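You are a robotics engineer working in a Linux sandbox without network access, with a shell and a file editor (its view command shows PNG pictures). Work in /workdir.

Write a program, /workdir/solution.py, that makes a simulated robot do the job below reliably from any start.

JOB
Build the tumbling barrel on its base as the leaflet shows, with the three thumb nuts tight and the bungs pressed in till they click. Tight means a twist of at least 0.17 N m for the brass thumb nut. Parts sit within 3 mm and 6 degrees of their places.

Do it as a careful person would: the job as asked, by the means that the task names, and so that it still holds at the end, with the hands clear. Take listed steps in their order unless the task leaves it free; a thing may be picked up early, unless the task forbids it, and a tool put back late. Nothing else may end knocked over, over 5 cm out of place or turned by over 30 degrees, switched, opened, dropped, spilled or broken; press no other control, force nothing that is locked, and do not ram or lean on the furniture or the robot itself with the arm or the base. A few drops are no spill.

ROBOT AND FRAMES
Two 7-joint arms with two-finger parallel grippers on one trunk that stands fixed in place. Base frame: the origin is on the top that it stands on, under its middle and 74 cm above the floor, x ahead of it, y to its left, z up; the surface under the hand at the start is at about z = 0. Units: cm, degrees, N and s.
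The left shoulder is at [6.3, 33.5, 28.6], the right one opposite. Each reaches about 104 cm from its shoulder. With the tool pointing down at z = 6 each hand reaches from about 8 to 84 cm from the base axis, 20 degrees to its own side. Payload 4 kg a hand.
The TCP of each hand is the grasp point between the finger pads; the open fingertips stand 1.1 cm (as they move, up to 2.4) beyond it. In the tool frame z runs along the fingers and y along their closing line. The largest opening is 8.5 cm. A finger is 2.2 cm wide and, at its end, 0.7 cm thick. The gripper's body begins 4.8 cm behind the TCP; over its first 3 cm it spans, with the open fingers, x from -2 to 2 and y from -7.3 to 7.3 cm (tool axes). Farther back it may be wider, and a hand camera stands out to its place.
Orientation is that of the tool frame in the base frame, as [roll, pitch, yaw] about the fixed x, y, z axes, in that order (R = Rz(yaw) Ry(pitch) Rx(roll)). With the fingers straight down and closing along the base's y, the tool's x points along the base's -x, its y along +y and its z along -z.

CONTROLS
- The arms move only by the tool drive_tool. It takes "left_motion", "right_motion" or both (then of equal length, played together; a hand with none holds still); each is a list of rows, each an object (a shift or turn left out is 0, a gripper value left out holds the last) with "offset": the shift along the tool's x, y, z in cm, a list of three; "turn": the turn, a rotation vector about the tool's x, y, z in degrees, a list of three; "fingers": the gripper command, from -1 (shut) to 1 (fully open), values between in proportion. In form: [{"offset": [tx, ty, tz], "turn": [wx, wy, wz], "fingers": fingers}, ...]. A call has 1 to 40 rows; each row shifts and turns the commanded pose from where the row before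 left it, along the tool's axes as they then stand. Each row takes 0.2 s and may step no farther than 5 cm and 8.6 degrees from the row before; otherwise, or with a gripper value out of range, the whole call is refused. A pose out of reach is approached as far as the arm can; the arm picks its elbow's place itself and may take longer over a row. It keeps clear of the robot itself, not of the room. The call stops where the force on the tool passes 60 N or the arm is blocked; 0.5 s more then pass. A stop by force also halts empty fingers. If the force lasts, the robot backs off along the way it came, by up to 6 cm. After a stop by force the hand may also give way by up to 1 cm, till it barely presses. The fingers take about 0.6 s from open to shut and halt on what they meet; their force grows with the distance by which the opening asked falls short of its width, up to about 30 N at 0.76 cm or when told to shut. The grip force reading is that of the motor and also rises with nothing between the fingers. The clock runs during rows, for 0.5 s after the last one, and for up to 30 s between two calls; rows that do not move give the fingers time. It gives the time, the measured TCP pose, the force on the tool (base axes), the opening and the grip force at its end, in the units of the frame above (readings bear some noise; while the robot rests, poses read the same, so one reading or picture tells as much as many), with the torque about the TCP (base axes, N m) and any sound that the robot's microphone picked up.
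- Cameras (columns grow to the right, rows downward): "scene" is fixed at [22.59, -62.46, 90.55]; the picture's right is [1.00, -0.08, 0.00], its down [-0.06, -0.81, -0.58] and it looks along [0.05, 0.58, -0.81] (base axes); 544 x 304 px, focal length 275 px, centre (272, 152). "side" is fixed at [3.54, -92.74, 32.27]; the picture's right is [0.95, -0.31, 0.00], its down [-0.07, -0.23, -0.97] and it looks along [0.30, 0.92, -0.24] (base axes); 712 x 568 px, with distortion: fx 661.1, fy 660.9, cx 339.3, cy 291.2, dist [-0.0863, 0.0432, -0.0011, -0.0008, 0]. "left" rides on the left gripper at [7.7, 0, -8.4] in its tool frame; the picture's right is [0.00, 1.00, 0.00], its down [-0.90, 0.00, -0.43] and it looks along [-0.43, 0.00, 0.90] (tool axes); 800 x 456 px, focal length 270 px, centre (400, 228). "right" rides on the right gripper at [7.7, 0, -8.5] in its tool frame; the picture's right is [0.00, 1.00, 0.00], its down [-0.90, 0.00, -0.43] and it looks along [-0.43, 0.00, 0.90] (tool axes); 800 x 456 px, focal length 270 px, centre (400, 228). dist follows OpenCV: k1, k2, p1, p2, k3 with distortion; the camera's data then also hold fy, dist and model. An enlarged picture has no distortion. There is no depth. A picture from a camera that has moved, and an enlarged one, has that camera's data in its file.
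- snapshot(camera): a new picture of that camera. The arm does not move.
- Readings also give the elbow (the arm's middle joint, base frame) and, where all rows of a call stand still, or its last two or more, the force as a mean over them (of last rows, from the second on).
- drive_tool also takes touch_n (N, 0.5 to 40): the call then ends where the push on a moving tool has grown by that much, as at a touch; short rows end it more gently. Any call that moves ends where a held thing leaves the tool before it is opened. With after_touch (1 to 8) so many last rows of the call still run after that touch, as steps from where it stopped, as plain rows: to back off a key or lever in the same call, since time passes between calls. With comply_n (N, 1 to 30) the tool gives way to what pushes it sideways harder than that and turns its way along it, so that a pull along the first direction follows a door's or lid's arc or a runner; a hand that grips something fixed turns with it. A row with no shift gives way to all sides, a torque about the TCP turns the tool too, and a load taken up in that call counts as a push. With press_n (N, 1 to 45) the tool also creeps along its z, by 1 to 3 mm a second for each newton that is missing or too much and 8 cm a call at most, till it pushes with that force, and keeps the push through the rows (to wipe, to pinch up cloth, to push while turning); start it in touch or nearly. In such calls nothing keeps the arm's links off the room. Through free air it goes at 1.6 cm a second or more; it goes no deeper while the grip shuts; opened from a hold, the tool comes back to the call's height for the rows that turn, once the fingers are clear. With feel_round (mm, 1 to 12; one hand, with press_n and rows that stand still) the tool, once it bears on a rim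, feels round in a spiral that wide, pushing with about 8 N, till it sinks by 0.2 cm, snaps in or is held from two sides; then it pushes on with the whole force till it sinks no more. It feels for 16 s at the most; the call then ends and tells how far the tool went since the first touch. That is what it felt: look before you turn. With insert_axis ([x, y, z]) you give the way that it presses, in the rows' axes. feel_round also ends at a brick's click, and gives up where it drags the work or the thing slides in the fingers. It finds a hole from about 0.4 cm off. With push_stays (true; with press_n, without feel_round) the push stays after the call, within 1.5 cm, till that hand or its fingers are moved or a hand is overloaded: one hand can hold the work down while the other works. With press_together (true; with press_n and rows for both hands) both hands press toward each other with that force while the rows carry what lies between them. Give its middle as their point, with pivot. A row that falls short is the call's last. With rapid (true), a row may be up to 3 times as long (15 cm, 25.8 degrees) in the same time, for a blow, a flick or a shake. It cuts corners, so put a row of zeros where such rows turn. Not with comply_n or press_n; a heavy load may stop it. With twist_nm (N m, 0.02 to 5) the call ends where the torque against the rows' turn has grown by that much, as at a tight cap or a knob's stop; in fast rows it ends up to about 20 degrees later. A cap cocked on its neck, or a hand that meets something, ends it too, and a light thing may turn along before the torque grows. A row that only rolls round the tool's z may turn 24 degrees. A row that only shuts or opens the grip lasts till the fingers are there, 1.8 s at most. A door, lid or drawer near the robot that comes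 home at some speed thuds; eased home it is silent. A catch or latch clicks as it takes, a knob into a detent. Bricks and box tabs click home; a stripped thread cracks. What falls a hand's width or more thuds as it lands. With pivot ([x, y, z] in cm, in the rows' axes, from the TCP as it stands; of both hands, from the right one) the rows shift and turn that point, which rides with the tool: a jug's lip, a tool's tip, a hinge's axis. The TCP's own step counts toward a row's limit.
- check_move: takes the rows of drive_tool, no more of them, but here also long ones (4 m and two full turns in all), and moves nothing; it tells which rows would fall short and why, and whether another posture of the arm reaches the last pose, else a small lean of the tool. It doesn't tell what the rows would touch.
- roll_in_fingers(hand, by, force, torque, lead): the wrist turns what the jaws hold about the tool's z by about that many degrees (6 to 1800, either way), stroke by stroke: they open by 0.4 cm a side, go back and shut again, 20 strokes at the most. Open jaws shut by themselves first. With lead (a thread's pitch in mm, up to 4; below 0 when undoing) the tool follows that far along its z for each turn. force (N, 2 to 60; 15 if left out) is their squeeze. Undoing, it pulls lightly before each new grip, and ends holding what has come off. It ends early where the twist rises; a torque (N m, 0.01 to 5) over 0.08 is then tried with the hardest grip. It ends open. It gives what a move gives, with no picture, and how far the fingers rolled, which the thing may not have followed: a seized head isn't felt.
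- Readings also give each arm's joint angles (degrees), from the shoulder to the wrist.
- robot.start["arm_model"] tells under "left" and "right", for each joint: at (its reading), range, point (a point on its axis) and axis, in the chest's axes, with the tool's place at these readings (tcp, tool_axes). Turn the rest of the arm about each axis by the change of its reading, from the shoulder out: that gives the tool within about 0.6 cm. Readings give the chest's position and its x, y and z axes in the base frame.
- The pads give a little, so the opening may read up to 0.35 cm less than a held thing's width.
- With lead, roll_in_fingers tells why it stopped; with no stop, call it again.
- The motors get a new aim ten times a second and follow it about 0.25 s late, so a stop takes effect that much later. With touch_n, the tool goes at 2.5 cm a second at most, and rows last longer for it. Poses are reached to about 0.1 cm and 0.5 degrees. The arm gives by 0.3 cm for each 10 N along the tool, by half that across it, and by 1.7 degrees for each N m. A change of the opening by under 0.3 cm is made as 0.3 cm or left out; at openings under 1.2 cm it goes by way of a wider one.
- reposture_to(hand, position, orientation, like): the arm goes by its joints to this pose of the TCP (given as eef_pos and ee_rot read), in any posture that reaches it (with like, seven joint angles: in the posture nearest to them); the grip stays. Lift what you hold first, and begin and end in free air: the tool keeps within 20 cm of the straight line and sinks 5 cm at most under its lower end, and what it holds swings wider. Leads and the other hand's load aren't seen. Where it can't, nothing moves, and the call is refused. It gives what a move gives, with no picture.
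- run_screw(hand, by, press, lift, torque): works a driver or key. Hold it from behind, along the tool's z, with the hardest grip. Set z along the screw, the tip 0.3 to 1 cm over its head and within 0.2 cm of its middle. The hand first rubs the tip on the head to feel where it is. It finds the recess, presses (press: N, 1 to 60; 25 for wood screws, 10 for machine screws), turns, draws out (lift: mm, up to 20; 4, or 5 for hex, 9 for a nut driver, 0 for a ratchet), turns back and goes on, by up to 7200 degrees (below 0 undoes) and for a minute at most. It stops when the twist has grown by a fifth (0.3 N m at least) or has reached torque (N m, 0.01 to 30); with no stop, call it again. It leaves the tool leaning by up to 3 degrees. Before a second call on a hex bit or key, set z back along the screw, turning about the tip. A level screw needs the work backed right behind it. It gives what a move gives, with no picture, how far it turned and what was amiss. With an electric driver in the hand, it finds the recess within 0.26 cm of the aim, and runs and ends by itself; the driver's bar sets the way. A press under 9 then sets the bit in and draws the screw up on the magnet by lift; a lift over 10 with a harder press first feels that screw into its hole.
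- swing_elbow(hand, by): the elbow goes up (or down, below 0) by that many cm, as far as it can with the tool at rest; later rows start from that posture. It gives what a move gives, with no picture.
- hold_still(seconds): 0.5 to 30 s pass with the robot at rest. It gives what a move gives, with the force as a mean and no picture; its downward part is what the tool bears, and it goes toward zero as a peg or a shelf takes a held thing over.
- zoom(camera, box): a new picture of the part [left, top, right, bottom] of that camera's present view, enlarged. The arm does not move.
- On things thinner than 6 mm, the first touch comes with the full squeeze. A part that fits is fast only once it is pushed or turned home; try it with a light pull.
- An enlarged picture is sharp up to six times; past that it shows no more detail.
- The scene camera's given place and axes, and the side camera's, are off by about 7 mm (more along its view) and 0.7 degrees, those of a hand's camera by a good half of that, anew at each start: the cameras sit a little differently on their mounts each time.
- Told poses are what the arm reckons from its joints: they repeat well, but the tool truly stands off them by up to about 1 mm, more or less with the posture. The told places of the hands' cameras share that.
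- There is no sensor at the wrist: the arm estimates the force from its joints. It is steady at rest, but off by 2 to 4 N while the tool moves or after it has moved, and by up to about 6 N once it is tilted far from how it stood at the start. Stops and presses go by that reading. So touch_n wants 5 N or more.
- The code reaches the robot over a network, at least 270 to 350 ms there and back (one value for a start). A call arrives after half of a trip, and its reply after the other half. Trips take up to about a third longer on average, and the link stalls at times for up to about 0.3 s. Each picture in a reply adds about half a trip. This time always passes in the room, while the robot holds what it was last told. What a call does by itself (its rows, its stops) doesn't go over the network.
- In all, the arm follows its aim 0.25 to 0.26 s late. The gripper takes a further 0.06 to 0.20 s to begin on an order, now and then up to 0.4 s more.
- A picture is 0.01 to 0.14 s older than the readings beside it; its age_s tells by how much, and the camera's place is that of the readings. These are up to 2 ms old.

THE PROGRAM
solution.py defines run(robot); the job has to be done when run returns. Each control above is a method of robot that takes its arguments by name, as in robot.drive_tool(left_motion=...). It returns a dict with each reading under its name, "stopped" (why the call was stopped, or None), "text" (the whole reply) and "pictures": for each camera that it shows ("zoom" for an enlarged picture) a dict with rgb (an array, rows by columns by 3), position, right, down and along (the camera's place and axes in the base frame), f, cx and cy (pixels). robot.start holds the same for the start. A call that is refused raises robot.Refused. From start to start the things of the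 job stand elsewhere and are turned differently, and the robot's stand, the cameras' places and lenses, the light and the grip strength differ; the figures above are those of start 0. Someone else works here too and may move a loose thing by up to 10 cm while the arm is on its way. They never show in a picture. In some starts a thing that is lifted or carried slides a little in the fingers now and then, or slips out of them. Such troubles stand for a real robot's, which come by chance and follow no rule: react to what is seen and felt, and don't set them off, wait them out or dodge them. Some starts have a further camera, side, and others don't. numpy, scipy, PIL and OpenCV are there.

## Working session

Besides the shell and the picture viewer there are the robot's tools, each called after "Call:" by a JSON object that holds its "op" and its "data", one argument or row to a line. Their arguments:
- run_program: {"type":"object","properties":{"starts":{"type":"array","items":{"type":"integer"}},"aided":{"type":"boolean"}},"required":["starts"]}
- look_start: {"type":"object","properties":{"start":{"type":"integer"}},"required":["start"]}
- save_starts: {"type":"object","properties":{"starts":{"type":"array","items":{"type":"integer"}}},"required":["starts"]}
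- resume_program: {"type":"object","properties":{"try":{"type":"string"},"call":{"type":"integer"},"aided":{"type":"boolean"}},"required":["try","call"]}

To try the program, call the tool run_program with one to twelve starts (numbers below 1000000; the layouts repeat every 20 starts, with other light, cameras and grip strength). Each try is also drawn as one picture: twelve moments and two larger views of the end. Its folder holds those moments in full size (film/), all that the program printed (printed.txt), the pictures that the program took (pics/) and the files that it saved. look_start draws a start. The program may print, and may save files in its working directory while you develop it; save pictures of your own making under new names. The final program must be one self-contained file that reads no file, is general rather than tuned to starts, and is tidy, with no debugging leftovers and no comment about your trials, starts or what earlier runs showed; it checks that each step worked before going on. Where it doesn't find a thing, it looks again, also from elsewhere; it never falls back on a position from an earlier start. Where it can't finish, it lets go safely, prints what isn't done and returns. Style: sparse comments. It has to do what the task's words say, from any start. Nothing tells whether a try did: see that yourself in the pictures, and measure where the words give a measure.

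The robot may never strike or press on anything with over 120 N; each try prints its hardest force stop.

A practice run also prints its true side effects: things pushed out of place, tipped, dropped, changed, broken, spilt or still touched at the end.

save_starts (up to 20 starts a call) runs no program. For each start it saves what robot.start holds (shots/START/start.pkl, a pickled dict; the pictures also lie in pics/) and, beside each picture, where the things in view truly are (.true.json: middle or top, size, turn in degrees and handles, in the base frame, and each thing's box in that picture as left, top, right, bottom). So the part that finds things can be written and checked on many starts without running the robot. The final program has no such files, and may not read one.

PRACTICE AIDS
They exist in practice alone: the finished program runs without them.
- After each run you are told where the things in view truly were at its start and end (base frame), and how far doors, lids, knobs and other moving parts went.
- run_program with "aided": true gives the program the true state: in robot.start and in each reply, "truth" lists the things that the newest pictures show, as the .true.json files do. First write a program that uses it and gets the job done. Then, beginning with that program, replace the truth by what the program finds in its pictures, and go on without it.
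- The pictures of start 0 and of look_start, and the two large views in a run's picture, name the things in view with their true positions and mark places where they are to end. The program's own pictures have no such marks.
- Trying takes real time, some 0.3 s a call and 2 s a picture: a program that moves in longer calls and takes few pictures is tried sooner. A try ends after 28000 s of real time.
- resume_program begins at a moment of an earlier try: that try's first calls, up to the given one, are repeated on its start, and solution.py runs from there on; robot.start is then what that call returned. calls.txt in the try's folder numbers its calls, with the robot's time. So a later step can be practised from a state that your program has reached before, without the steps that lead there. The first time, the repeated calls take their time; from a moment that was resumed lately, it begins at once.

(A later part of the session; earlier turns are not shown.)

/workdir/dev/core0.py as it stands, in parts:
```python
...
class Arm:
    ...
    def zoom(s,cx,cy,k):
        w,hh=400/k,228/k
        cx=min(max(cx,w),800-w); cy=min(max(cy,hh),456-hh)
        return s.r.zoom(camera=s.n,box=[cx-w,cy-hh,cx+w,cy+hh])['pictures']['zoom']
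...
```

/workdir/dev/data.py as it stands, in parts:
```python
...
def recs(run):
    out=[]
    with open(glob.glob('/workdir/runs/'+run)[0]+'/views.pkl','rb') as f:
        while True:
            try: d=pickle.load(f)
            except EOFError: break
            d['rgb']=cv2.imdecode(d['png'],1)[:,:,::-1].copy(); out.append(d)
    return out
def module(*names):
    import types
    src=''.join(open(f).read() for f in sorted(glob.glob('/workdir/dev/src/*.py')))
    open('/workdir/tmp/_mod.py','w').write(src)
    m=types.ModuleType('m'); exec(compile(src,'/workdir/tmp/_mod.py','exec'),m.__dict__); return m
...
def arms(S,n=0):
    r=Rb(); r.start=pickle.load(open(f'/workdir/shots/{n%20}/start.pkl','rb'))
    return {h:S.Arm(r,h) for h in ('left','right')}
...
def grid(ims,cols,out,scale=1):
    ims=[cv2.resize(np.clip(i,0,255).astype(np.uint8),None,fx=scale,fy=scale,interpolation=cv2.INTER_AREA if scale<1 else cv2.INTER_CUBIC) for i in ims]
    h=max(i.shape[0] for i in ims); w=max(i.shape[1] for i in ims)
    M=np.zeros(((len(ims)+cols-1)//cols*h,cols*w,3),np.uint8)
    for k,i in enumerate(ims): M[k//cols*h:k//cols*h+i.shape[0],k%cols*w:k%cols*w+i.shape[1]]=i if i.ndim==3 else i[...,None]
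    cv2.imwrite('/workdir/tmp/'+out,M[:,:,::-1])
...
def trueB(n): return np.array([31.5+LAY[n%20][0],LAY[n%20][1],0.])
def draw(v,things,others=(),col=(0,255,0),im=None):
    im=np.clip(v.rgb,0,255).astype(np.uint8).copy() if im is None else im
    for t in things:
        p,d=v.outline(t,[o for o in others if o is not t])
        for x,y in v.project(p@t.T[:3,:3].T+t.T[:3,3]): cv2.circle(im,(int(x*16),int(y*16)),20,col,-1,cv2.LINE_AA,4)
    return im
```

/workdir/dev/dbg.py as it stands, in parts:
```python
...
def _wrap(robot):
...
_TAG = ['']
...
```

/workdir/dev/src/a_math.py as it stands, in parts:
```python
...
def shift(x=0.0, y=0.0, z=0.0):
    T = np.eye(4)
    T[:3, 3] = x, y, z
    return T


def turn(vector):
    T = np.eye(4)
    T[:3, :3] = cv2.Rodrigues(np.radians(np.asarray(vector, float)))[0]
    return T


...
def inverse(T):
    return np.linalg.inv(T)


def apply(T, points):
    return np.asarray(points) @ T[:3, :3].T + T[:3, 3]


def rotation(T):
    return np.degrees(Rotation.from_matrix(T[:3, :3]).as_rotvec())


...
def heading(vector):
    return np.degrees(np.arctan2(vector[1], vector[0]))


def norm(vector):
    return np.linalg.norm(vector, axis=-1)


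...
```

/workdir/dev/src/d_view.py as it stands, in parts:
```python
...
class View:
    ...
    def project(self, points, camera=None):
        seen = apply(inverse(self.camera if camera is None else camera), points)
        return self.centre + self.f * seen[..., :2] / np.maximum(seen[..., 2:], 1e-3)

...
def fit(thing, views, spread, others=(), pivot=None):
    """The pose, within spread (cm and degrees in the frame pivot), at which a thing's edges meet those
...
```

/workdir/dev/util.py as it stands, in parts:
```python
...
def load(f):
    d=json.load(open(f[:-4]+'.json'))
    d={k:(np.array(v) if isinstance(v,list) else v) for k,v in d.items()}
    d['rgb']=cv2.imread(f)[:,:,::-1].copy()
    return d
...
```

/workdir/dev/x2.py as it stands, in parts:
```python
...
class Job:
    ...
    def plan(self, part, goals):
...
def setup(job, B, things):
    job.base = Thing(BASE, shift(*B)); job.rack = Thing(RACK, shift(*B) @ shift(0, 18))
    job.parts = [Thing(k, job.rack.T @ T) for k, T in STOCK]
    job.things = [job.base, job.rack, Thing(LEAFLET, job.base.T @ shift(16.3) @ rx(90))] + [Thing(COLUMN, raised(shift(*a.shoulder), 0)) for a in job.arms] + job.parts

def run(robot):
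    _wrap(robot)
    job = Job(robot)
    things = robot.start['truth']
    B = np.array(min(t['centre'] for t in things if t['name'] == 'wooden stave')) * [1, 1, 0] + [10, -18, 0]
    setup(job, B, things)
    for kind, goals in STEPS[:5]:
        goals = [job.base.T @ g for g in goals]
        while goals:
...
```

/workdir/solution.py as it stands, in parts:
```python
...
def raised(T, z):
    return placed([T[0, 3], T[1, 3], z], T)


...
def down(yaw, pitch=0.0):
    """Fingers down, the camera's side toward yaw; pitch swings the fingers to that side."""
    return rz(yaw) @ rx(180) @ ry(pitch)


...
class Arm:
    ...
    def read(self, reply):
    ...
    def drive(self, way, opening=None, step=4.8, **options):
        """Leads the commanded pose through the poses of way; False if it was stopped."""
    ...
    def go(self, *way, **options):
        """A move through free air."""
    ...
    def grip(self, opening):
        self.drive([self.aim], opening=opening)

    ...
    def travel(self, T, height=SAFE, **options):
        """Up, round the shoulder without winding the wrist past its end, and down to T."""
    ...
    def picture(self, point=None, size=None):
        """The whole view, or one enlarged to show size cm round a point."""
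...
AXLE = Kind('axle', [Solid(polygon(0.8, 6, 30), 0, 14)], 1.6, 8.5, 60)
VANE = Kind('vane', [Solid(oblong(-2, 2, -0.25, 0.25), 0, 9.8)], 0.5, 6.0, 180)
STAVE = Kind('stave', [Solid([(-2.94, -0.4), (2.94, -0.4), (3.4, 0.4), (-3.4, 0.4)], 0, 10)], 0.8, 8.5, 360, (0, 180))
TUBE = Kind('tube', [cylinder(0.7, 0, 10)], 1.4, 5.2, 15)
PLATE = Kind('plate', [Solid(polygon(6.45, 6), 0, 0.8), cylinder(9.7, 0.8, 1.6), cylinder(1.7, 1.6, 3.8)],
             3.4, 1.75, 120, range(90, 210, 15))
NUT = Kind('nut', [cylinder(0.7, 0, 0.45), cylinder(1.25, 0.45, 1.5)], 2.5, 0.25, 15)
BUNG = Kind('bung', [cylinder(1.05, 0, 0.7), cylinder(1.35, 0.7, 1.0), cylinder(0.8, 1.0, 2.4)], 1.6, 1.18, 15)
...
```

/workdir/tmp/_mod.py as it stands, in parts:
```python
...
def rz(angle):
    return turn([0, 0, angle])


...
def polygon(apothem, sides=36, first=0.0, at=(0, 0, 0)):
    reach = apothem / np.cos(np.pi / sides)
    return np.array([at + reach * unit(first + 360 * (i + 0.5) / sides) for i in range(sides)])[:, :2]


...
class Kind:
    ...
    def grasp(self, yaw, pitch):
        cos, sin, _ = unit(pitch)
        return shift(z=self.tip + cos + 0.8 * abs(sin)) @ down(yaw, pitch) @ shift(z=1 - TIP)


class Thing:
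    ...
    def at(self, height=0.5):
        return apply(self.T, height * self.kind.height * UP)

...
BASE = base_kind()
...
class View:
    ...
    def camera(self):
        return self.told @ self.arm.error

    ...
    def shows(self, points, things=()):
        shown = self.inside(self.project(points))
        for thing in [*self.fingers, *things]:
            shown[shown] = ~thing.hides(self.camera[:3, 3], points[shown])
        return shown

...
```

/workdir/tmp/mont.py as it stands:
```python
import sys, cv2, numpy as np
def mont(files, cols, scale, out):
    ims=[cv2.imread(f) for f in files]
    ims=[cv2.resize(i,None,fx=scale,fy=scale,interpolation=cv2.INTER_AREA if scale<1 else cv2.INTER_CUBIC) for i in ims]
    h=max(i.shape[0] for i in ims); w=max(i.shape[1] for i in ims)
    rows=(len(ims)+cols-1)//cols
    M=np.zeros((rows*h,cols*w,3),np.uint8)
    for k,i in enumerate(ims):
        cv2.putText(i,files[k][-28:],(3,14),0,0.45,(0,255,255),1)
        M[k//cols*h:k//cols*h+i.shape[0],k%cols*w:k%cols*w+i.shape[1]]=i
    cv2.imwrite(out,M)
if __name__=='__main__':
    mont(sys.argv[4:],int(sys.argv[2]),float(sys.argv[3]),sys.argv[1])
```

```bash
cd /workdir; cat >> dev/src/d_view.py <<'E'


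def calibrate(arm, views, base, others):
    """Finds how the camera truly sits on the hand, and the base, from views of the base. Returns the share of edges met."""
    marks, seen, shares = np.array([[*corner, 1.5] for corner in polygon(6, 6)]), [], []
    for view in views:
        T, _ = fit(base, [view], (1.8, 1.8, 0.7, 0.6, 0.6, 5), others)
        T, share = fit(Thing(BASE, T), [view], (0.1, 0.1, 0.3, 1, 1, 0.5), others)
        shares.append(share)
        seen.append(view.project(apply(T, marks)))

    def poses(x):
        return shift(*x[:3]) @ turn(x[3:6]), base.T @ shift(*x[6:8]) @ rz(x[8])

    def misses(x):
        error, T = poses(x)
        return np.r_[x / 4, np.ravel([(view.project(apply(T, marks), view.told @ error) - pixels) * (share > 0.5)
                                      for view, pixels, share in zip(views, seen, shares)])]

    found = least_squares(misses, np.zeros(9), loss='soft_l1')
    arm.error, base.T = poses(found.x)
    return shares, np.abs(found.fun[9:]).mean()
E
cat > dev/t2.py <<'E'
import sys,time; sys.path.insert(0,'/workdir/dev')
from data import *
S=module()
for n in range(20,40):
    R=recs('01[45]_start%d'%n); A=arms(S,n)
    for h in ('right','left'):
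        V=[view(S,A,r) for r in R if r['tag']=='base' and r['hand']==h]
        if len(V)<3: continue
        t=time.time(); B=S.Thing(S.BASE,S.shift(*trueB(n))@S.shift(.5,-.7)@S.rz(3))
        sh,res=S.calibrate(A[h],V,B,[])
        out=[n,h[0],np.array(sh),'%.2f'%res,B.T[:2,3]-trueB(n)[:2],'%.2f'%S.heading(B.T[:,0]),A[h].error[:3,3],S.rotation(A[h].error),'%.1fs'%(time.time()-t)]
        d=[]
        for v in V:
            T,s=S.fit(B,[v],(.3,.3,.02,.05,.05,1)); d.append(S.norm(T[:2,3]-B.T[:2,3]))
        print(*out,np.array(d))
E
python3 dev/t2.py
```

```text
20 r [0.8  0.81 0.81 0.81] 0.19 [0.05 0.06] 0.02 [-0.13  0.04 -0.28] [ 0.17 -0.28 -0.51] 1.8s [0.   0.01 0.01 0.01]
20 l [0.82 0.82 0.78 0.8 ] 0.14 [ 0.12 -0.06] 0.39 [ 0.64 -0.33 -0.67] [ 0.01 -0.06 -0.09] 1.7s [0. 0. 0. 0.]
21 r [0.82 0.81 0.84 0.8 ] 0.19 [0.   0.06] 0.64 [ 0.19  0.06 -0.11] [ 0.04  0.11 -0.84] 1.7s [0. 0. 0. 0.]
21 l [0.69 0.74 0.75 0.73] 0.45 [-0.05  0.04] 0.04 [-0.12  0.19  0.29] [0.22 0.32 0.01] 1.6s [0.01 0.02 0.02 0.05]
22 r [0.8  0.81 0.81 0.8 ] 0.30 [-0.02 -0.14] 0.20 [ 0.38 -0.33  0.07] [-0.41 -0.25 -0.17] 1.6s [0.01 0.01 0.01 0.02]
23 r [0.81 0.76 0.78 0.8 ] 0.20 [0.04 0.08] 0.15 [ 0.53  0.02 -0.36] [ 0.18  0.21 -0.26] 1.6s [0.   0.01 0.   0.  ]
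23 l [0.73 0.79 0.77 0.76] 0.23 [0.05 0.14] -0.14 [-0.02 -0.08 -0.29] [0.25 0.21 0.25] 1.6s [0.01 0.01 0.   0.01]
24 r [0.81 0.81 0.81 0.84] 0.15 [-0.04 -0.03] -0.54 [0.15 0.16 0.66] [-0.02 -0.03  0.19] 1.5s [0. 0. 0. 0.]
24 l [0.8  0.82 0.8  0.77] 0.23 [-0.02  0.02] -0.21 [-0.25 -0.12 -0.64] [-0.2  -0.18 -0.59] 1.4s [0.   0.   0.01 0.01]
25 r [0.83 0.76 0.79 0.78] 0.17 [-0.05 -0.03] -0.14 [ 0.03 -0.19 -0.94] [-0.01 -0.17  0.41] 1.4s [0.   0.01 0.   0.01]
25 l [0.78 0.82 0.77 0.8 ] 0.23 [-0.03 -0.05] -0.02 [-0.29  0.02 -0.26] [-0.16 -0.22 -0.12] 1.5s [0.   0.01 0.01 0.02]
26 r [0.78 0.82 0.82 0.85] 0.15 [0.01 0.02] -0.36 [-0.23  0.03  0.36] [-0.06 -0.27  0.28] 1.6s [0.   0.   0.01 0.01]
26 l [0.77 0.8  0.77 0.8 ] 0.16 [0.01 0.01] 0.47 [-0.04  0.39  0.38] [-0.19  0.16 -0.41] 1.5s [0.01 0.01 0.   0.01]
27 r [0.8  0.8  0.81 0.83] 0.16 [ 0.02 -0.05] -0.07 [ 0.05 -0.12  0.3 ] [-0.45 -0.    0.17] 1.4s [0.   0.01 0.01 0.01]
27 l [0.81 0.8  0.79 0.81] 0.18 [-0.01 -0.02] 0.12 [-0.26 -0.38 -0.29] [0.02 0.36 0.07] 1.6s [0.   0.01 0.01 0.01]
28 r [0.81 0.83 0.82 0.82] 0.20 [ 0.03 -0.1 ] 0.21 [ 0.34  0.27 -0.26] [ 0.36 -0.33 -0.51] 1.6s [0.   0.01 0.01 0.01]
28 l [0.74 0.79 0.79 0.76] 0.30 [ 0.04 -0.04] 0.23 [ 0.16 -0.26 -0.18] [ 0.06 -0.61  0.37] 1.7s [0.   0.01 0.01 0.03]
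29 r [0.79 0.76 0.77 0.82] 0.27 [0.04 0.09] -0.11 [-0.12  0.21  0.04] [-0.19  0.06  0.61] 1.6s [0.01 0.01 0.01 0.02]
29 l [0.83 0.79 0.8  0.8 ] 0.22 [0.03 0.07] -0.35 [ 0.    0.11 -0.32] [0.15 0.13 0.45] 1.5s [0.   0.01 0.01 0.02]
30 r [0.81 0.79 0.81 0.81] 0.29 [-0.04 -0.06] 0.26 [ 0.33 -0.1  -0.12] [ 0.23 -0.04 -0.49] 1.6s [0.01 0.02 0.01 0.03]
30 l [0.73 0.81 0.76 0.75] 0.20 [-0.02 -0.03] 0.89 [ 0.13  0.16 -0.31] [-0.05  0.77 -0.55] 1.7s [0.   0.01 0.   0.01]
31 r [0.81 0.81 0.8  0.78] 0.23 [-0.05 -0.02] -0.03 [-0.34  0.15 -0.19] [ 0.08 -0.3  -0.19] 1.6s [0.01 0.01 0.01 0.02]
31 l [0.76 0.8  0.77 0.8 ] 0.27 [-0.01 -0.15] -0.72 [-0.2  -0.46 -0.37] [-0.19 -0.16  0.47] 1.5s [0.   0.01 0.01 0.01]
32 r [0.8  0.75 0.75 0.78] 0.17 [0.04 0.  ] -0.11 [0.2  0.47 0.39] [ 0.52  0.17 -0.1 ] 1.6s [0.   0.01 0.01 0.  ]
32 l [0.82 0.82 0.79 0.83] 0.17 [0.03 0.07] 0.59 [ 0.1  -0.33  0.48] [ 0.39  0.72 -0.48] 1.5s [0.   0.01 0.   0.01]
33 r [0.78 0.76 0.79 0.79] 0.17 [-0.04  0.05] 0.02 [ 0.31 -0.26  0.52] [-0.09  0.07  0.11] 1.4s [0.   0.01 0.   0.  ]
33 l [0.8  0.79 0.76 0.79] 0.24 [0.02 0.03] 0.18 [-0.29 -0.29 -0.72] [-0.37 -0.03 -0.41] 1.2s [0.   0.01 0.01 0.  ]
34 r [0.77 0.75 0.74 0.79] 0.35 [-0.04 -0.05] 0.06 [-0.18 -0.01  0.9 ] [ 0.41  0.02 -0.07] 1.2s [0.01 0.01 0.01 0.04]
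34 l [0.81 0.83 0.82 0.83] 0.19 [-0.03 -0.11] -0.15 [-0.09 -0.21 -0.61] [ 0.05  0.13 -0.11] 1.5s [0.   0.01 0.01 0.02]
35 r [0.8  0.82 0.82 0.84] 0.20 [-0.02 -0.13] -0.30 [0.56 0.25 0.11] [-0.16 -0.2  -0.04] 1.8s [0.01 0.01 0.01 0.  ]
35 l [0.84 0.83 0.85 0.83] 0.13 [ 0.09 -0.  ] -0.02 [-0.15  0.14 -0.29] [ 0.13 -0.31  0.06] 1.6s [0.   0.   0.01 0.01]
36 r [0.81 0.78 0.8  0.78] 0.36 [-0.09 -0.01] -1.42 [-0.21 -0.35  0.22] [-0.13 -0.11  1.44] 1.6s [0.   0.02 0.01 0.04]
36 l [0.84 0.81 0.86 0.83] 0.25 [ 0.01 -0.12] 0.00 [-0.31  0.1   0.19] [-0.03  0.16 -0.04] 1.5s [0.01 0.01 0.01 0.01]
37 r [0.81 0.86 0.87 0.87] 0.14 [0.   0.02] 0.23 [0.   0.07 0.7 ] [-0.04  0.11 -0.1 ] 1.5s [0.01 0.01 0.   0.  ]
37 l [0.7  0.78 0.76 0.76] 0.18 [0.05 0.13] 0.84 [-0.13 -0.04  0.21] [-0.04  0.37 -0.56] 1.5s [0.   0.01 0.   0.  ]
38 r [0.8  0.76 0.78 0.82] 0.21 [-0.08 -0.02] -0.44 [-0.43  0.18 -0.72] [-0.23 -0.26  0.3 ] 1.5s [0.   0.   0.   0.01]
38 l [0.82 0.82 0.84 0.84] 0.16 [-0.06 -0.04] -0.58 [0.02 0.13 0.07] [-0.11  0.05  0.26] 1.5s [0.   0.   0.   0.01]
39 r [0.8  0.76 0.77 0.81] 0.21 [0.04 0.06] -0.48 [-0.08 -0.3   0.07] [-0.25  0.14  0.44] 1.5s [0.   0.   0.   0.02]
39 l [0.77 0.83 0.82 0.83] 0.10 [0.04 0.13] 0.51 [-0.09  0.24 -0.05] [ 0.18  0.26 -0.77] 1.4s [0. 0. 0. 0.]
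```

```bash
cd /workdir; cat > dev/t3.py <<'E'
import sys,time; sys.path.insert(0,'/workdir/dev')
from data import *
S=module()
KIND={k.name:k for k in (S.AXLE,S.VANE,S.STAVE,S.TUBE)}
def truths(r):
    out=[]
    for t in r['truth']:
        k=KIND.get(t['name'].split()[-1])
        if k and t['tilt']<8: out.append(S.Thing(k,S.shift(*t['centre'])@S.rz(t['yaw'])@S.shift(z=-k.height/2)))
    return out
ims=[]
for run in sys.argv[1:]:
    n=int(run[-2:]); R=recs(run); A=arms(S,n)
    B=S.Thing(S.BASE,S.shift(*trueB(n))); K=S.Thing(S.RACK,B.T@S.shift(0,18))
    for h in A:
        V=[view(S,A,r) for r in R if r['hand']==h and r['tag'] in('placed axle','placed vane','placed stave','carried axle')][:6]
        if len(V)>2:
            b=S.Thing(S.BASE,B.T); sh,res=S.calibrate(A[h],V,b,[]); print(run,h,np.array(sh),'%.2f'%res,b.T[:2,3]-B.T[:2,3],'%.2f'%S.heading(b.T[:,0]),A[h].error[:3,3])
    for i,r in enumerate(R):
        tag,name=r['tag'].split()
        if tag not in('before','lifted','mouth','carried') or np.allclose(A[r['hand']].error,np.eye(4)): continue
        if tag=='carried' and name!='tube': continue
        v=view(S,A,r); k=KIND[name]; ts=truths(r)
        part=min((t for t in ts if t.kind is k),key=lambda t:S.norm(t.at(1)-v.tool[:3,3]))
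        others=[t for t in ts if t is not part]+[B,K]
        t0=time.time()
        if tag=='before':
            g=S.Thing(k,S.shift(.15,-.15)@part.T); T,s=S.fit(g,[v],(.4,.4,.03,1.5,1.5,1.5),others)
            top=S.apply(T,[0,0,k.height])-part.at(1)
            print(i,r['tag'],'%.2f'%s,'top',top,'foot',T[:3,3]-part.T[:3,3]) if s<.6 or S.norm(top)>.2 else None
        else:
            yaw=0 if k is not S.STAVE or part.T[:3,0]@v.tool[:3,0]>0 else 180
            g=S.Thing(k,v.tool@S.inverse(k.grasp(yaw,0)))
            T,s=S.fit(S.Thing(k,S.shift(z=-.9)@g.T),[v],(.35,.1,1.3,.5,2.5,.5),others,v.tool@S.shift(z=1))
            off=v.tool[:3,:3].T@(S.apply(T,[0,0,k.height/2])-part.at()); loc=S.inverse(v.tool)@T
            print(i,r['tag'],'%.2f'%s,'err',off,'foot in tool',loc[:3,3],'pitch %.1f roll %.1f'%(np.degrees(loc[0,2]),np.degrees(loc[1,2])),'%.1fs'%(time.time()-t0))
        ims.append(draw(v,[S.Thing(k,T)],others)[:,200:600])
pickle.dump(ims,open('/workdir/tmp/ims.pkl','wb'))
E
python3 dev/t3.py 017_start55; python3 -c "
import sys; sys.path.insert(0,'dev')
from data import *
ims=pickle.load(open('tmp/ims.pkl','rb')); grid([ims[i] for i in (0,1,2,3,4,5,12,13,14,-3,-2,-1)],4,'a.png',.9)"
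```

```text
017_start55 right [0.72 0.79 0.79 0.66 0.64 0.61] 0.26 [0.02 0.  ] -0.13 [-0.14  0.17  0.06]
2 lifted axle 0.63 err [ 0.03 -0.02 -0.36] foot in tool [ 0.04  0.01 10.56] pitch -0.1 roll -0.2 0.2s
4 mouth axle 0.67 err [-0.14 -0.02  0.14] foot in tool [-0.12  0.01 11.03] pitch 0.0 roll -0.2 0.2s
8 lifted vane 0.86 err [-0.01  0.04 -0.08] foot in tool [ 0.06 -0.01  8.31] pitch -0.7 roll -0.1 0.2s
10 mouth vane 0.85 err [-0.09 -0.07  0.06] foot in tool [ 0.03 -0.    8.41] pitch -0.8 roll -0.1 0.2s
14 lifted vane 0.92 err [0.   0.05 0.01] foot in tool [ 0.02 -0.01  8.31] pitch -0.9 roll -0.1 0.2s
16 mouth vane 0.00 err [-0.01 -0.09  1.06] foot in tool [-0.    0.    9.33] pitch -0.0 roll 0.0 0.2s
20 lifted vane 0.92 err [-0.04  0.    0.03] foot in tool [ 0.   -0.01  8.27] pitch -1.0 roll -0.1 0.2s
22 mouth vane 0.00 err [ 0.01 -0.01  1.07] foot in tool [ 0.   -0.01  9.33] pitch 0.0 roll 0.0 0.2s
26 lifted stave 0.85 err [ 0.04 -0.   -0.02] foot in tool [-0.08  0.02 10.95] pitch 0.2 roll -0.2 0.2s
28 mouth stave 0.83 err [ 0.07 -0.01 -0.03] foot in tool [ 0.    0.01 10.91] pitch -0.1 roll -0.2 0.2s
32 lifted stave 0.83 err [ 0.06 -0.01 -0.08] foot in tool [-0.03 -0.04 10.81] pitch 0.2 roll 0.2 0.2s
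34 mouth stave 0.80 err [ 0.08  0.05 -0.05] foot in tool [ 0.06 -0.04 10.77] pitch -0.2 roll 0.1 0.2s
38 lifted stave 0.81 err [-0.01 -0.01  0.01] foot in tool [ 0.08  0.04 10.8 ] pitch 0.2 roll -0.3 0.2s
40 mouth stave 0.77 err [-0.07 -0.03  0.05] foot in tool [ 0.01 -0.01 10.83] pitch 0.5 roll -0.1 0.2s
44 lifted stave 0.79 err [-0.01  0.04  0.02] foot in tool [ 0.11  0.02 10.92] pitch -0.8 roll -0.3 0.2s
46 mouth stave 0.82 err [ 0.07 -0.04 -0.03] foot in tool [ 0.1   0.   10.86] pitch 0.0 roll -0.1 0.2s
50 lifted stave 0.83 err [-0.05  0.05 -0.03] foot in tool [ 0.08 -0.   10.85] pitch -1.1 roll -0.1 0.2s
52 mouth stave 0.88 err [ 0.03 -0.05 -0.05] foot in tool [ 0.09 -0.02 10.76] pitch -0.3 roll -0.0 0.2s
56 lifted stave 0.81 err [ 0.03  0.02 -0.  ] foot in tool [ 0.07 -0.01 10.78] pitch -1.0 roll -0.1 0.2s
58 mouth stave 0.78 err [ 0.14 -0.03 -0.11] foot in tool [ 0.13  0.02 10.69] pitch -0.4 roll -0.2 0.2s
62 lifted tube 0.47 err [ 0.19 -0.03  0.51] foot in tool [-0.15  0.01  8.3 ] pitch -0.6 roll 0.1 0.2s
63 carried tube 0.61 err [-0.01  0.05  0.54] foot in tool [-0.52 -0.03  8.39] pitch 0.9 roll 0.2 0.2s
67 lifted tube 0.77 err [-0.16 -0.01  0.11] foot in tool [-0.15 -0.01  7.62] pitch -1.1 roll -0.1 0.2s
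68 carried tube 0.79 err [-0.12  0.01  0.09] foot in tool [-0.15 -0.01  7.61] pitch -1.0 roll -0.2 0.2s
72 lifted tube 0.76 err [-0.15 -0.06  0.01] foot in tool [-0.15 -0.01  7.67] pitch -0.7 roll -0.1 0.2s
73 carried tube 0.80 err [-0.12 -0.04  0.11] foot in tool [-0.16 -0.01  7.72] pitch -0.9 roll -0.1 0.2s
```

View /workdir/tmp/a.png

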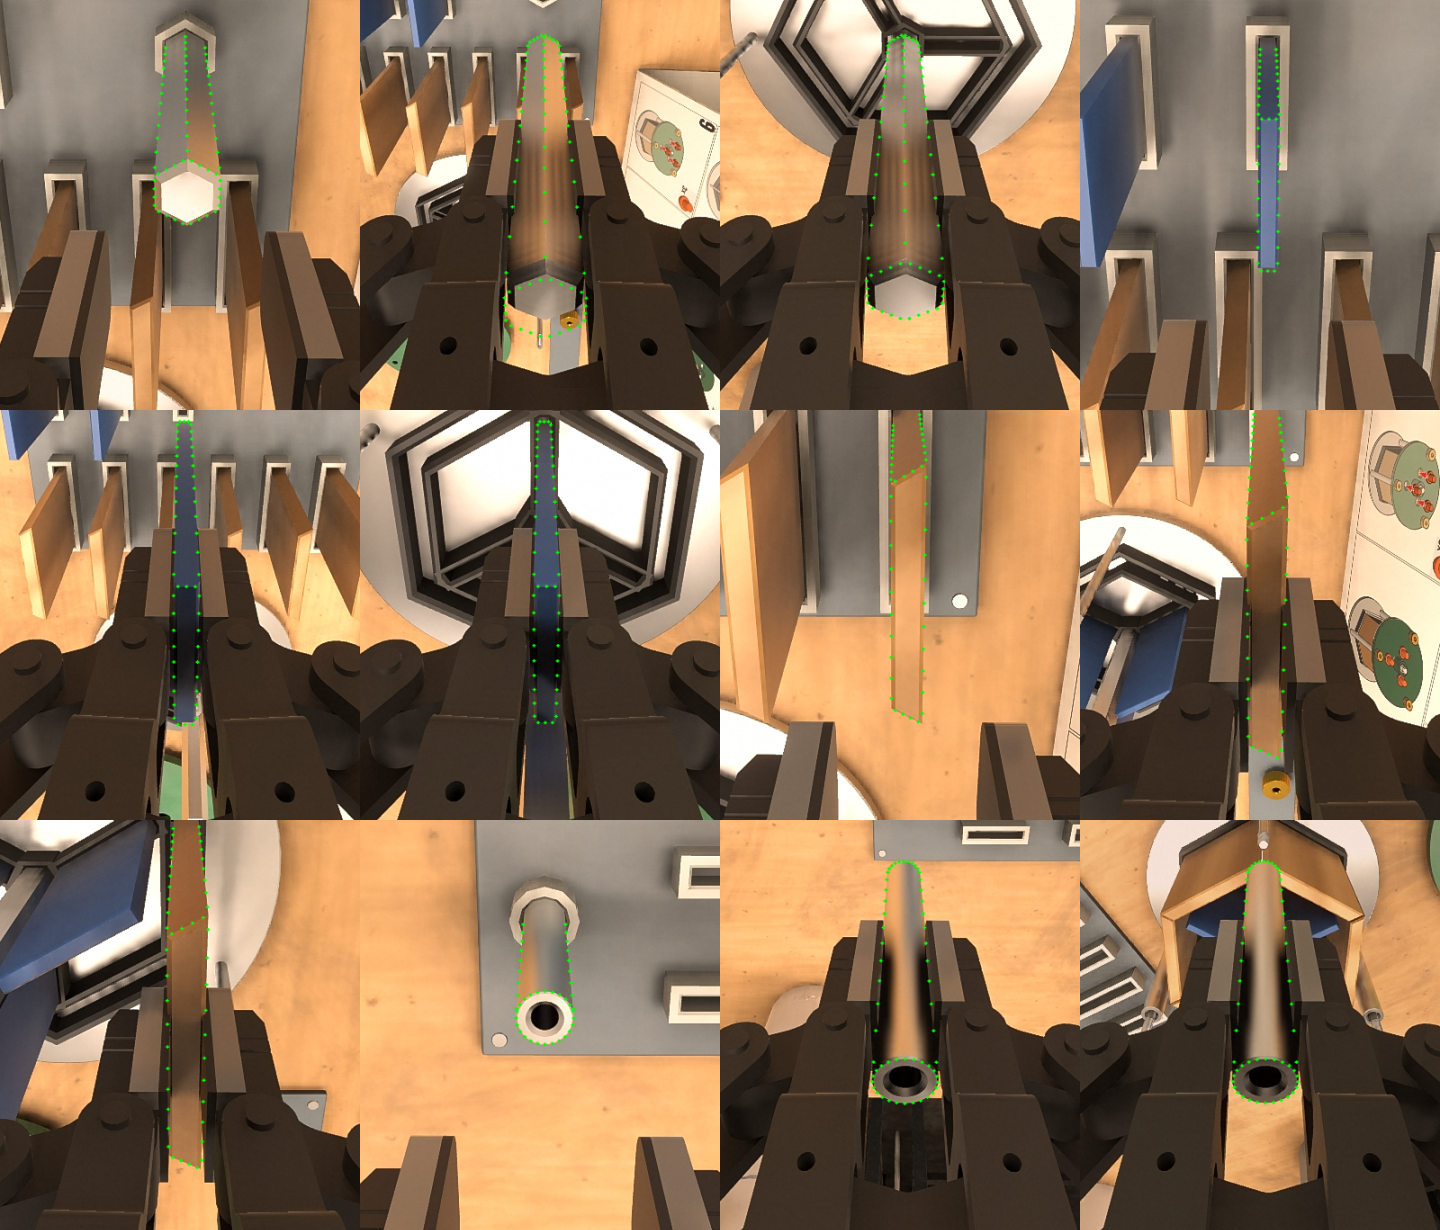

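```bash
cd /workdir; python3 - <<'E'
s=open('/workdir/dev/x2.py').read()
head=s[:s.index('def run(robot):')]
open('/workdir/dev/x4.py','w').write(head+'''
def side(robot, point, size, name):
    p = robot.start['pictures']['side']
    d = point - np.array(p['position']); z = d @ p['along']
    c = np.array([p['cx'], p['cy']]) + p['f'] * np.array([d @ p['right'], d @ p['down']]) / z
    h = max(p['f'] * size / z, 48) * np.array([1.25, 1])
    r = robot.zoom(camera='side', box=np.r_[c - h, c + h].tolist())['pictures']['zoom']
    cv2.imwrite('my_' + name + '.png', np.asarray(r['rgb'])[:, :, ::-1]); print(name, 'px/cm %.1f' % (r['f'] / z))

def run(robot):
    _wrap(robot)
    job = Job(robot); job.arms = job.arms[:1]
    things = robot.start['truth']
    B = np.array(min(t['centre'] for t in things if t['name'] == 'wooden stave')) * [1, 1, 0] + [10, -18, 0]
    setup(job, B, things)
    arm = job.arms[0]; L = Arm(robot, 'left'); L.travel(L.home, 30)
    parts = [next(p for p in job.parts if p.kind is k) for k in (AXLE, VANE, STAVE, TUBE)]
    for k, n in ((NUT, 'nut'), (BUNG, 'bung'), (PLATE, 'plate')):
        t = next(t for t in things if n in t['name']); parts.append(Thing(k, shift(*t['centre'][:2]) @ rz(t['yaw'])))
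    for j, part in enumerate(parts):
        kind = part.kind
        cost, arm, G, a0, i, a1, pitch = job.plan(part, [shift(30, -55, 20)])
        H = inverse(G); P = part.T @ rz(a0) @ G; lift = G[2, 3] + 15.8
        arm.travel(raised(P, 20), opening=kind.width + 1.5)
        arm.go(shift(z=6) @ P); arm.drive([P], step=1.5); arm.grip(0)
        arm.drive([shift(z=3) @ P], step=1); arm.go(raised(P, lift))
        for yaw in (-20, -110):
            Q = shift(30, -55, 25 + G[2, 3]) @ down(yaw)
            arm.travel(Q, 30)
            side(robot, apply(Q @ H, [0, 0, 1]), 3.5 if kind is not PLATE else 9, kind.name + str(yaw))
            _TAG[0] = kind.name; arm.picture(apply(Q @ H, [0, 0, kind.height - 1.5]), 5 if kind is not PLATE else 9)
        if kind is PLATE:
            Q = shift(30, -55, 30) @ down(-110, 50)
            arm.travel(Q, 30); side(robot, apply(Q @ H, [0, 0, 1]), 9, 'under')
        Q = shift(44 + 5 * (j % 3), -58 - 8 * (j // 3), 0.05 + G[2, 3]) @ down(-30)
        if kind is PLATE: Q = P
        arm.travel(raised(Q, lift), lift); arm.go(shift(z=1) @ Q); arm.drive([shift(z=-.3) @ Q], step=.2, touch_n=6)
        arm.grip(kind.width + 1.5); arm.go(raised(Q, 22))
        _TAG[0] = 'stood ' + kind.name; arm.picture(apply(Q @ H, [0, 0, kind.height]), 4 if kind is not PLATE else 10)
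''')
E
cat dev/src/*.py dev/dbg.py dev/x4.py > solution.py; python3 -c "
import pickle
for n in range(20): print(n, list(pickle.load(open(f'shots/{n}/start.pkl','rb'))['pictures']).count('side'), end='; ')"
```

```text
0 1; 1 1; 2 1; 3 1; 4 1; 5 1; 6 1; 7 1; 8 1; 9 1; 10 1; 11 1; 12 1; 13 1; 14 1; 15 1; 16 1; 17 1; 18 1; 19 1; 
```

Call:
{"op": "run_program", "data": {
  "starts": [0],
  "aided": true
}}

```text
start 0: the program crashed; ended at 232 s after 121 calls; force stops 1, the hardest at 61 N; side effects: barrel plate is still touched; picture: runs/019_start0/film.png
truly, at the start (base frame, cm): wooden stave middle [21.5, 18.0, 5.6], turned -90.0 degrees; wooden stave middle [25.5, 18.0, 5.6], turned -90.0 degrees; wooden stave middle [29.5, 18.0, 5.6], turned -90.0 degrees; wooden stave middle [33.5, 18.0, 5.6], turned -90.0 degrees; wooden stave middle [37.5, 18.0, 5.6], turned -90.0 degrees; wooden stave middle [41.5, 18.0, 5.6], turned -90.0 degrees; blue vane middle [21.5, 27.5, 5.5], turned -90.0 degrees; blue vane middle [26.0, 27.5, 5.5], turned -90.0 degrees; blue vane middle [30.5, 27.5, 5.5], turned -90.0 degrees; six-sided axle middle [39.0, 27.5, 7.6], turned -90.0 degrees; spacer tube middle [24.5, 34.4, 5.6], turned -90.0 degrees; spacer tube middle [31.5, 34.4, 5.6], turned -90.0 degrees; spacer tube middle [38.5, 34.4, 5.6], turned -90.0 degrees; green end plate middle [23.4, -25.3, 1.9], turned -86.0 degrees; brass thumb nut middle [54.3, -25.1, 0.8], turned 86.0 degrees; orange bung middle [43.5, -43.7, 1.2], turned 137.0 degrees
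truly, at the end (base frame, cm): wooden stave middle [21.5, 18.0, 5.6], turned -90.0 degrees; wooden stave middle [25.5, 18.0, 5.6], turned -90.0 degrees; wooden stave middle [29.5, 18.0, 5.6], turned -90.0 degrees; wooden stave middle [33.5, 18.0, 5.6], turned -90.0 degrees; wooden stave middle [37.5, 18.0, 5.6], turned -90.0 degrees; wooden stave middle [34.3, -58.0, 0.4], turned 168.0 degrees; blue vane middle [21.5, 27.5, 5.5], turned -90.0 degrees; blue vane middle [26.0, 27.5, 5.5], turned -90.0 degrees; blue vane middle [46.3, -64.4, 2.0], turned -30.0 degrees; six-sided axle middle [50.3, -59.0, 0.8], turned 67.0 degrees; spacer tube middle [24.5, 34.4, 5.6], turned -90.0 degrees; spacer tube middle [31.5, 34.4, 5.6], turned -90.0 degrees; spacer tube middle [45.7, -67.1, 0.7], turned -120.0 degrees; green end plate middle [30.5, -55.2, 27.0], turned -124.0 degrees; brass thumb nut middle [68.9, -10.7, 1.3], turned 49.0 degrees; orange bung middle [53.9, -66.0, 1.2], turned 46.0 degrees
axle-20 px/cm 79.4
axle-110 px/cm 79.1
vane-20 px/cm 79.0
vane-110 px/cm 79.0
stave-20 px/cm 79.0
stave-110 px/cm 79.0
tube-20 px/cm 79.6
tube-110 px/cm 79.1
nut-20 px/cm 79.0
nut-110 px/cm 79.1
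bung-20 px/cm 79.0
bung-110 px/cm 79.0
Traceback (most recent call last):
  File "solution.py", line 725, in run
    side(robot, apply(Q @ H, [0, 0, 1]), 3.5 if kind is not PLATE else 9, kind.name + str(yaw))
    ~~~~^^^^^^^^^^^^^^^^^^^^^^^^^^^^^^^^^^^^^^^^^^^^^^^^^^^^^^^^^^^^^^^^^^^^^^^^^^^^^^^^^^^^^^^
  File "solution.py", line 702, in side
    r = robot.zoom(camera='side', box=np.r_[c - h, c + h].tolist())['pictures']['zoom']
        ~~~~~~~~~~^^^^^^^^^^^^^^^^^^^^^^^^^^^^^^^^^^^^^^^^^^^^^^^^^
  File "solution.py", line 623, in g
    r = f(**kw)
Refused: 720.2566069083296 is not a number from 0 to 712
```

```bash
cd /workdir; d=runs/019_start0; python3 tmp/mont.py tmp/a.png 4 0.5 $d/my_axle-20.png $d/my_axle-110.png $d/my_vane-20.png $d/my_vane-110.png $d/my_stave-20.png $d/my_stave-110.png $d/my_tube-20.png $d/my_tube-110.png $d/my_nut-20.png $d/my_nut-110.png $d/my_bung-20.png $d/my_bung-110.png; grep -n "stopped" $d/log.txt | cut -c1-200
```

```text
12:  #16 35 r drive 7 {'touch_n': 6} [ 44.12 -58.05  11.32] [179.8   0.  -30. ] F [1.1 1.3 2.5] op 1.6 q [-12  36  33 102 -24  50  26] ["stopped in row 7 (right hand): the force on the tool changed by
22:  #27 57 r drive 32  [ 52.18 -30.42  32.13] [-179.9   -0.2   25.7] F [0.7 1.3 0.4] op 0.0 q [17 21 21 78 -8 82 30] ['heard: thud', 'stopped in row 20 (right hand): the held thing left the tool; the
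35:  #45 92 r drive 27  [ 32.86 -53.66  35.51] [-179.6   -0.3  -14.7] F [ 2.   0.1 -0.1] op 0.0 q [-8  3 33 95 -2 82 26] ['heard: thud', 'stopped in row 25 (right hand): the held thing left the tool; 
42:  #57 110 r drive 28  [ 62.71 -40.31  21.83] [-177.1  -10.   -28.5] F [-0.3  1.   2.1] op 2.89 q [  4  33  18  80 -11  58 -13] ['stops so far: 1, the hardest at 61 N', 'stopped in row 8 (right hand
67:  #91 180 r drive 7 {'touch_n': 6} [ 48.98 -66.06   4.55] [179.9  -0.1 -30.2] F [0.  0.3 6. ] op 0.48 q [-36  48   3  85  -3  47  10] ['stops so far: 1, the hardest at 61 N', "stopped in row 3 (rig
```

View /workdir/tmp/a.png

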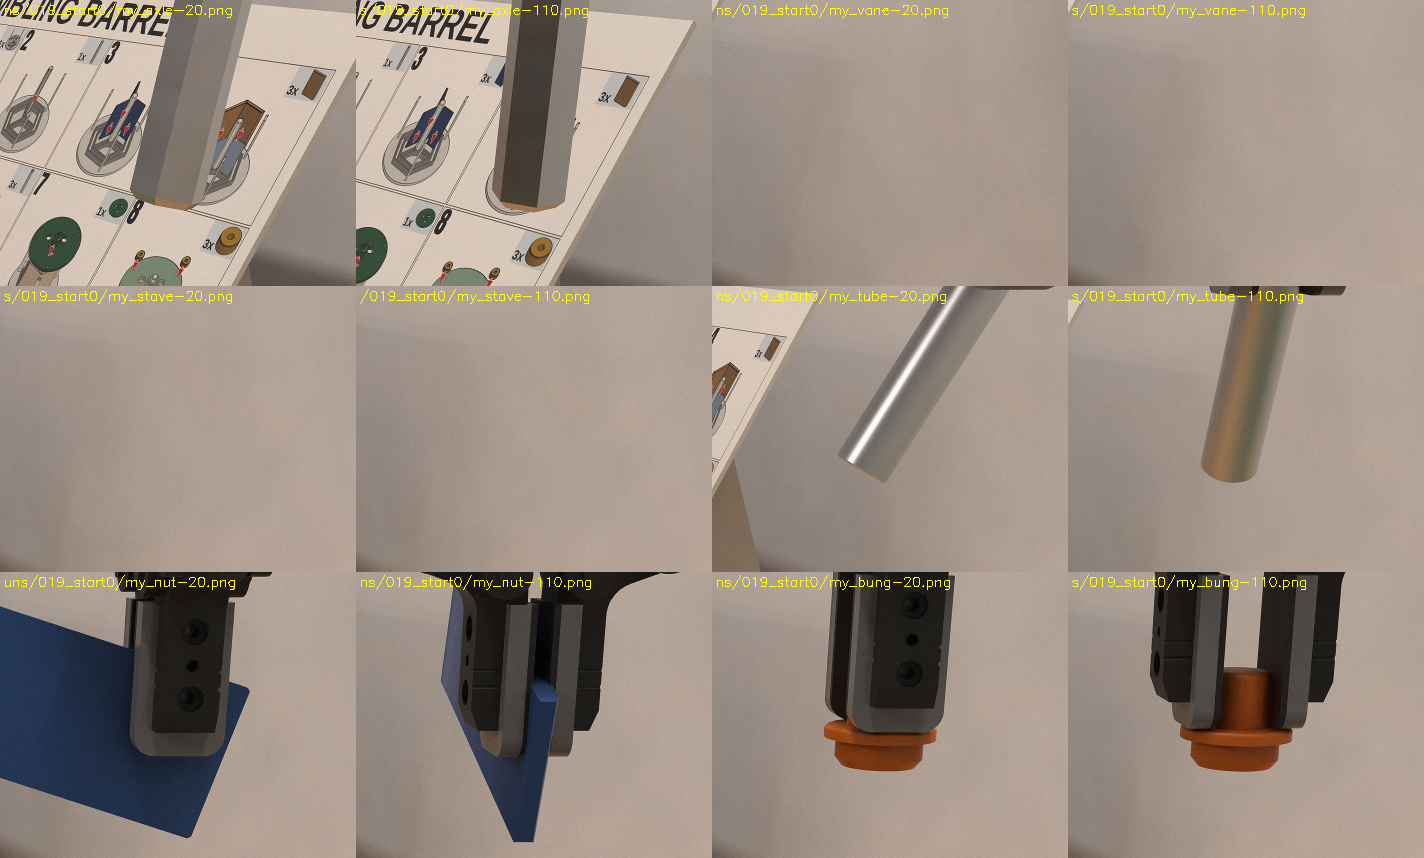

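```bash
cd /workdir; cat > dev/t4.py <<'E'
import sys,time; sys.path.insert(0,'/workdir/dev')
from data import *
S=module()
crops=[]
for n in range(20,40):
    R=recs('01[45]_start%d'%n); A=arms(S,n); V=[view(S,A,r) for r in R if r['tag']=='survey']
    tr=pickle.load(open(f'/workdir/shots/{n%20}/start.pkl','rb'))
    T=[t for r in R for t in r['truth'] if t['name'].split()[-1] in('nut','bung','plate')]
    out=[]
    tab=[]
    for v in V:
        g=trueB(n)+np.array([[x,y,0] for x in range(-14,15,2) for y in range(-50,-12,2)]); g=g[v.shows(g)]
        if len(g): p=v.project(g).astype(int); tab+=list(v.rgb[p[:,1],p[:,0]])
    tab=np.median(tab,0)
    for name in ('nut','bung','plate'):
        c=np.array(next(t['centre'] for t in T if name in t['name']))+([5.5,2,0] if name=='plate' else 0)
        v=min((v for v in V if v.shows(c[None])[0]),key=lambda v:S.norm(c-v.camera[:3,3]),default=None)
        if v is None: out.append('none'); continue
        x,y=v.project(c).astype(int); crop=cv2.getRectSubPix(v.rgb,(40,40),(float(x),float(y))); crops.append(crop)
        px=crop[14:26,14:26].reshape(-1,3); l=np.log(px+10)-np.log(tab+10); k=np.argsort(l[:,2]-l[:,0] if name!='plate' else l[:,0]-l[:,1])[:30]
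        l=np.median(l[k],0); out.append('%s r-g %.2f g-b %.2f g %.2f'%(name,l[0]-l[1],l[1]-l[2],l[1]))
    print(n,tab,*out,sep=' | ')
grid(crops,12,'a.png',3)
E
python3 dev/t4.py
```

```text
20 | [199. 148.  98.] | nut r-g -0.05 g-b 0.59 g -0.01 | bung r-g 0.35 g-b 0.29 g -0.42 | plate r-g -0.49 g-b -0.09 g -0.12
21 | [190. 151. 100.] | nut r-g -0.08 g-b 0.22 g -0.09 | bung r-g 0.55 g-b 0.94 g -0.70 | plate r-g -0.47 g-b -0.12 g 0.02
22 | [169. 131.  86.] | nut r-g 0.19 g-b 1.00 g -0.70 | bung r-g 0.56 g-b 0.88 g -0.89 | plate r-g -0.54 g-b -0.11 g -0.12
23 | [214. 162. 107.] | nut r-g 0.05 g-b 0.69 g -0.35 | bung r-g 0.34 g-b 0.26 g -0.33 | plate r-g -0.49 g-b -0.10 g -0.13
24 | [167. 125.  82.] | nut r-g -0.10 g-b 0.08 g 0.05 | bung r-g 0.49 g-b 0.73 g -0.67 | plate r-g -0.59 g-b -0.08 g -0.18
25 | [183. 149. 106.] | nut r-g 0.04 g-b 0.77 g -0.38 | bung r-g 0.37 g-b 0.35 g -0.36 | plate r-g -0.49 g-b -0.10 g -0.10
26 | [198.  157.5 110. ] | nut r-g 0.16 g-b 0.75 g -0.65 | bung r-g 0.43 g-b 0.51 g -0.45 | plate r-g -0.51 g-b -0.12 g -0.18
27 | [185. 143.  98.] | nut r-g 0.10 g-b 0.76 g -0.52 | bung r-g 0.44 g-b 0.42 g -0.53 | plate r-g -0.52 g-b -0.09 g -0.12
28 | [221.  168.5 127. ] | nut r-g -0.02 g-b 0.70 g 0.15 | bung r-g 0.37 g-b 0.38 g -0.45 | plate r-g -0.48 g-b -0.08 g -0.09
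29 | [210. 158. 109.] | nut r-g -0.03 g-b 0.02 g 0.04 | bung r-g 0.43 g-b 0.54 g -0.45 | plate r-g -0.55 g-b -0.08 g -0.20
30 | [204. 163. 117.] | nut r-g 0.04 g-b 0.73 g -0.30 | bung r-g 0.33 g-b 0.24 g -0.36 | plate r-g -0.50 g-b -0.10 g -0.06
31 | [186. 148. 113.] | nut r-g -0.04 g-b 0.36 g -0.06 | bung r-g 0.38 g-b 0.34 g -0.43 | plate r-g -0.49 g-b -0.10 g -0.02
32 | [181.5 137.5  93. ] | nut r-g 0.17 g-b 0.74 g -0.67 | bung r-g 0.34 g-b 0.22 g -0.22 | plate r-g -0.50 g-b -0.10 g -0.19
33 | [163. 130.  93.] | nut r-g 0.11 g-b 0.81 g -0.32 | bung r-g 0.38 g-b 0.24 g -0.39 | plate r-g -0.59 g-b -0.07 g -0.24
34 | [229. 183. 141.] | nut r-g 0.01 g-b 0.70 g -0.13 | bung r-g 0.49 g-b 0.71 g -0.66 | plate r-g -0.48 g-b -0.06 g -0.01
35 | [221. 171. 127.] | nut r-g -0.11 g-b 0.53 g 0.19 | bung r-g 0.47 g-b 0.81 g -0.52 | plate r-g -0.50 g-b -0.10 g -0.06
36 | [193. 153. 108.] | nut r-g -0.18 g-b -0.22 g -0.95 | bung r-g 0.37 g-b 0.29 g -0.51 | plate r-g -0.49 g-b -0.10 g -0.16
37 | [201. 153. 110.] | nut r-g -0.10 g-b 0.66 g 0.32 | bung r-g 0.42 g-b 0.40 g -0.45 | plate r-g -0.47 g-b -0.09 g -0.06
38 | [177. 121.  74.] | none | bung r-g 0.40 g-b 0.40 g -0.51 | plate r-g -0.57 g-b -0.10 g -0.18
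39 | [177. 137.  92.] | nut r-g -0.02 g-b 0.04 g -0.09 | bung r-g 0.46 g-b 0.50 g -0.54 | plate r-g -0.50 g-b -0.12 g -0.08
```

View /workdir/tmp/a.png

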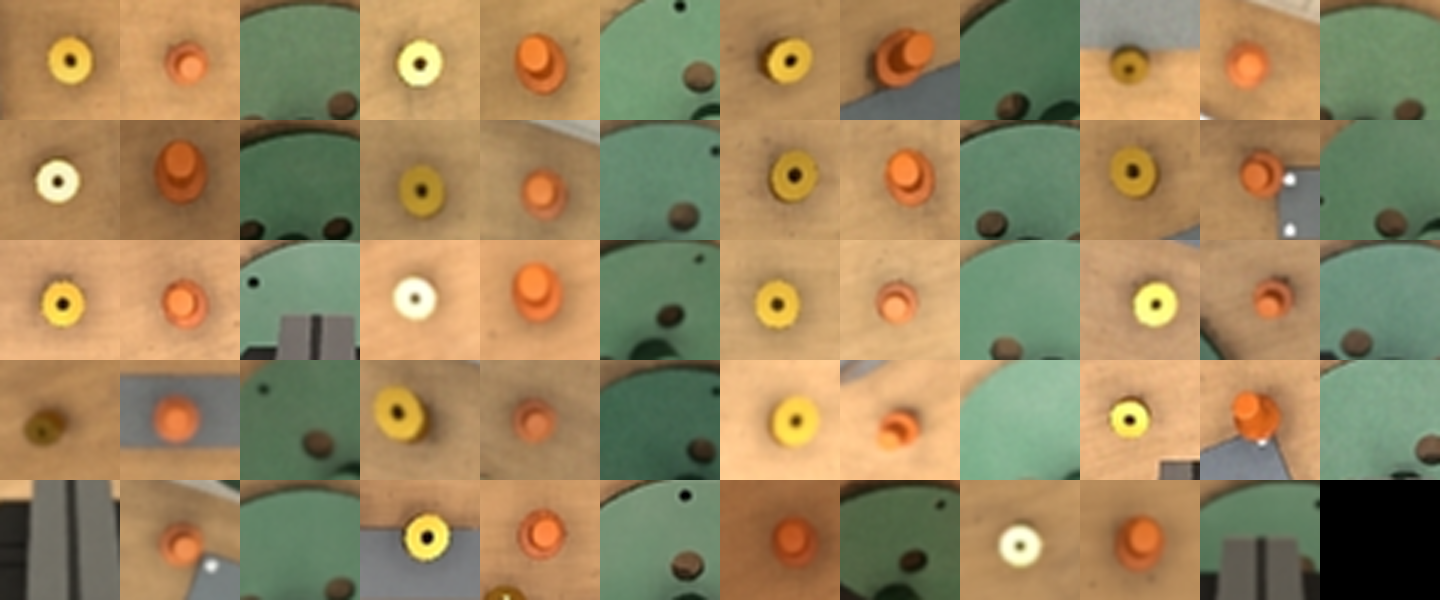

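```bash
cd /workdir; grep -h "stopped" runs/016_start41/log.txt | head -1 | cut -c150-500; python3 - <<'E'
import pickle,glob
for f in glob.glob('/workdir/runs/01[0-3]_start14/recs.pkl'):
    R=pickle.load(open(f,'rb'))
    seen=set()
    for r in (R if isinstance(R,list) else []):
        t=r.get('text','') if isinstance(r,dict) else ''
        for l in t.split('\n'):
            if not l.startswith(('left_','right_','chest','clock')) and l[:30] not in seen: seen.add(l[:30]); print(l[:400])
E
grep -rh "commanded pose" runs/*/printed.txt | sed 's/.*stopped/stopped/' | cut -c1-330 | sort -u -k7,12 | head -5
```

```text
ow 10 (right hand): the force on the tool changed by as much as was asked; the commanded pose now lies on the row's line, as far along as "]




stopped in row 11 (right hand)': "the force on the tool changed by as much as was asked; the commanded pose now lies on the row's line, as far along as the tool got"}
stopped in row 10 (right hand): the force on the tool changed by as much as was asked; the commanded pose now lies on the row's line, as far along as the tool got"]
```

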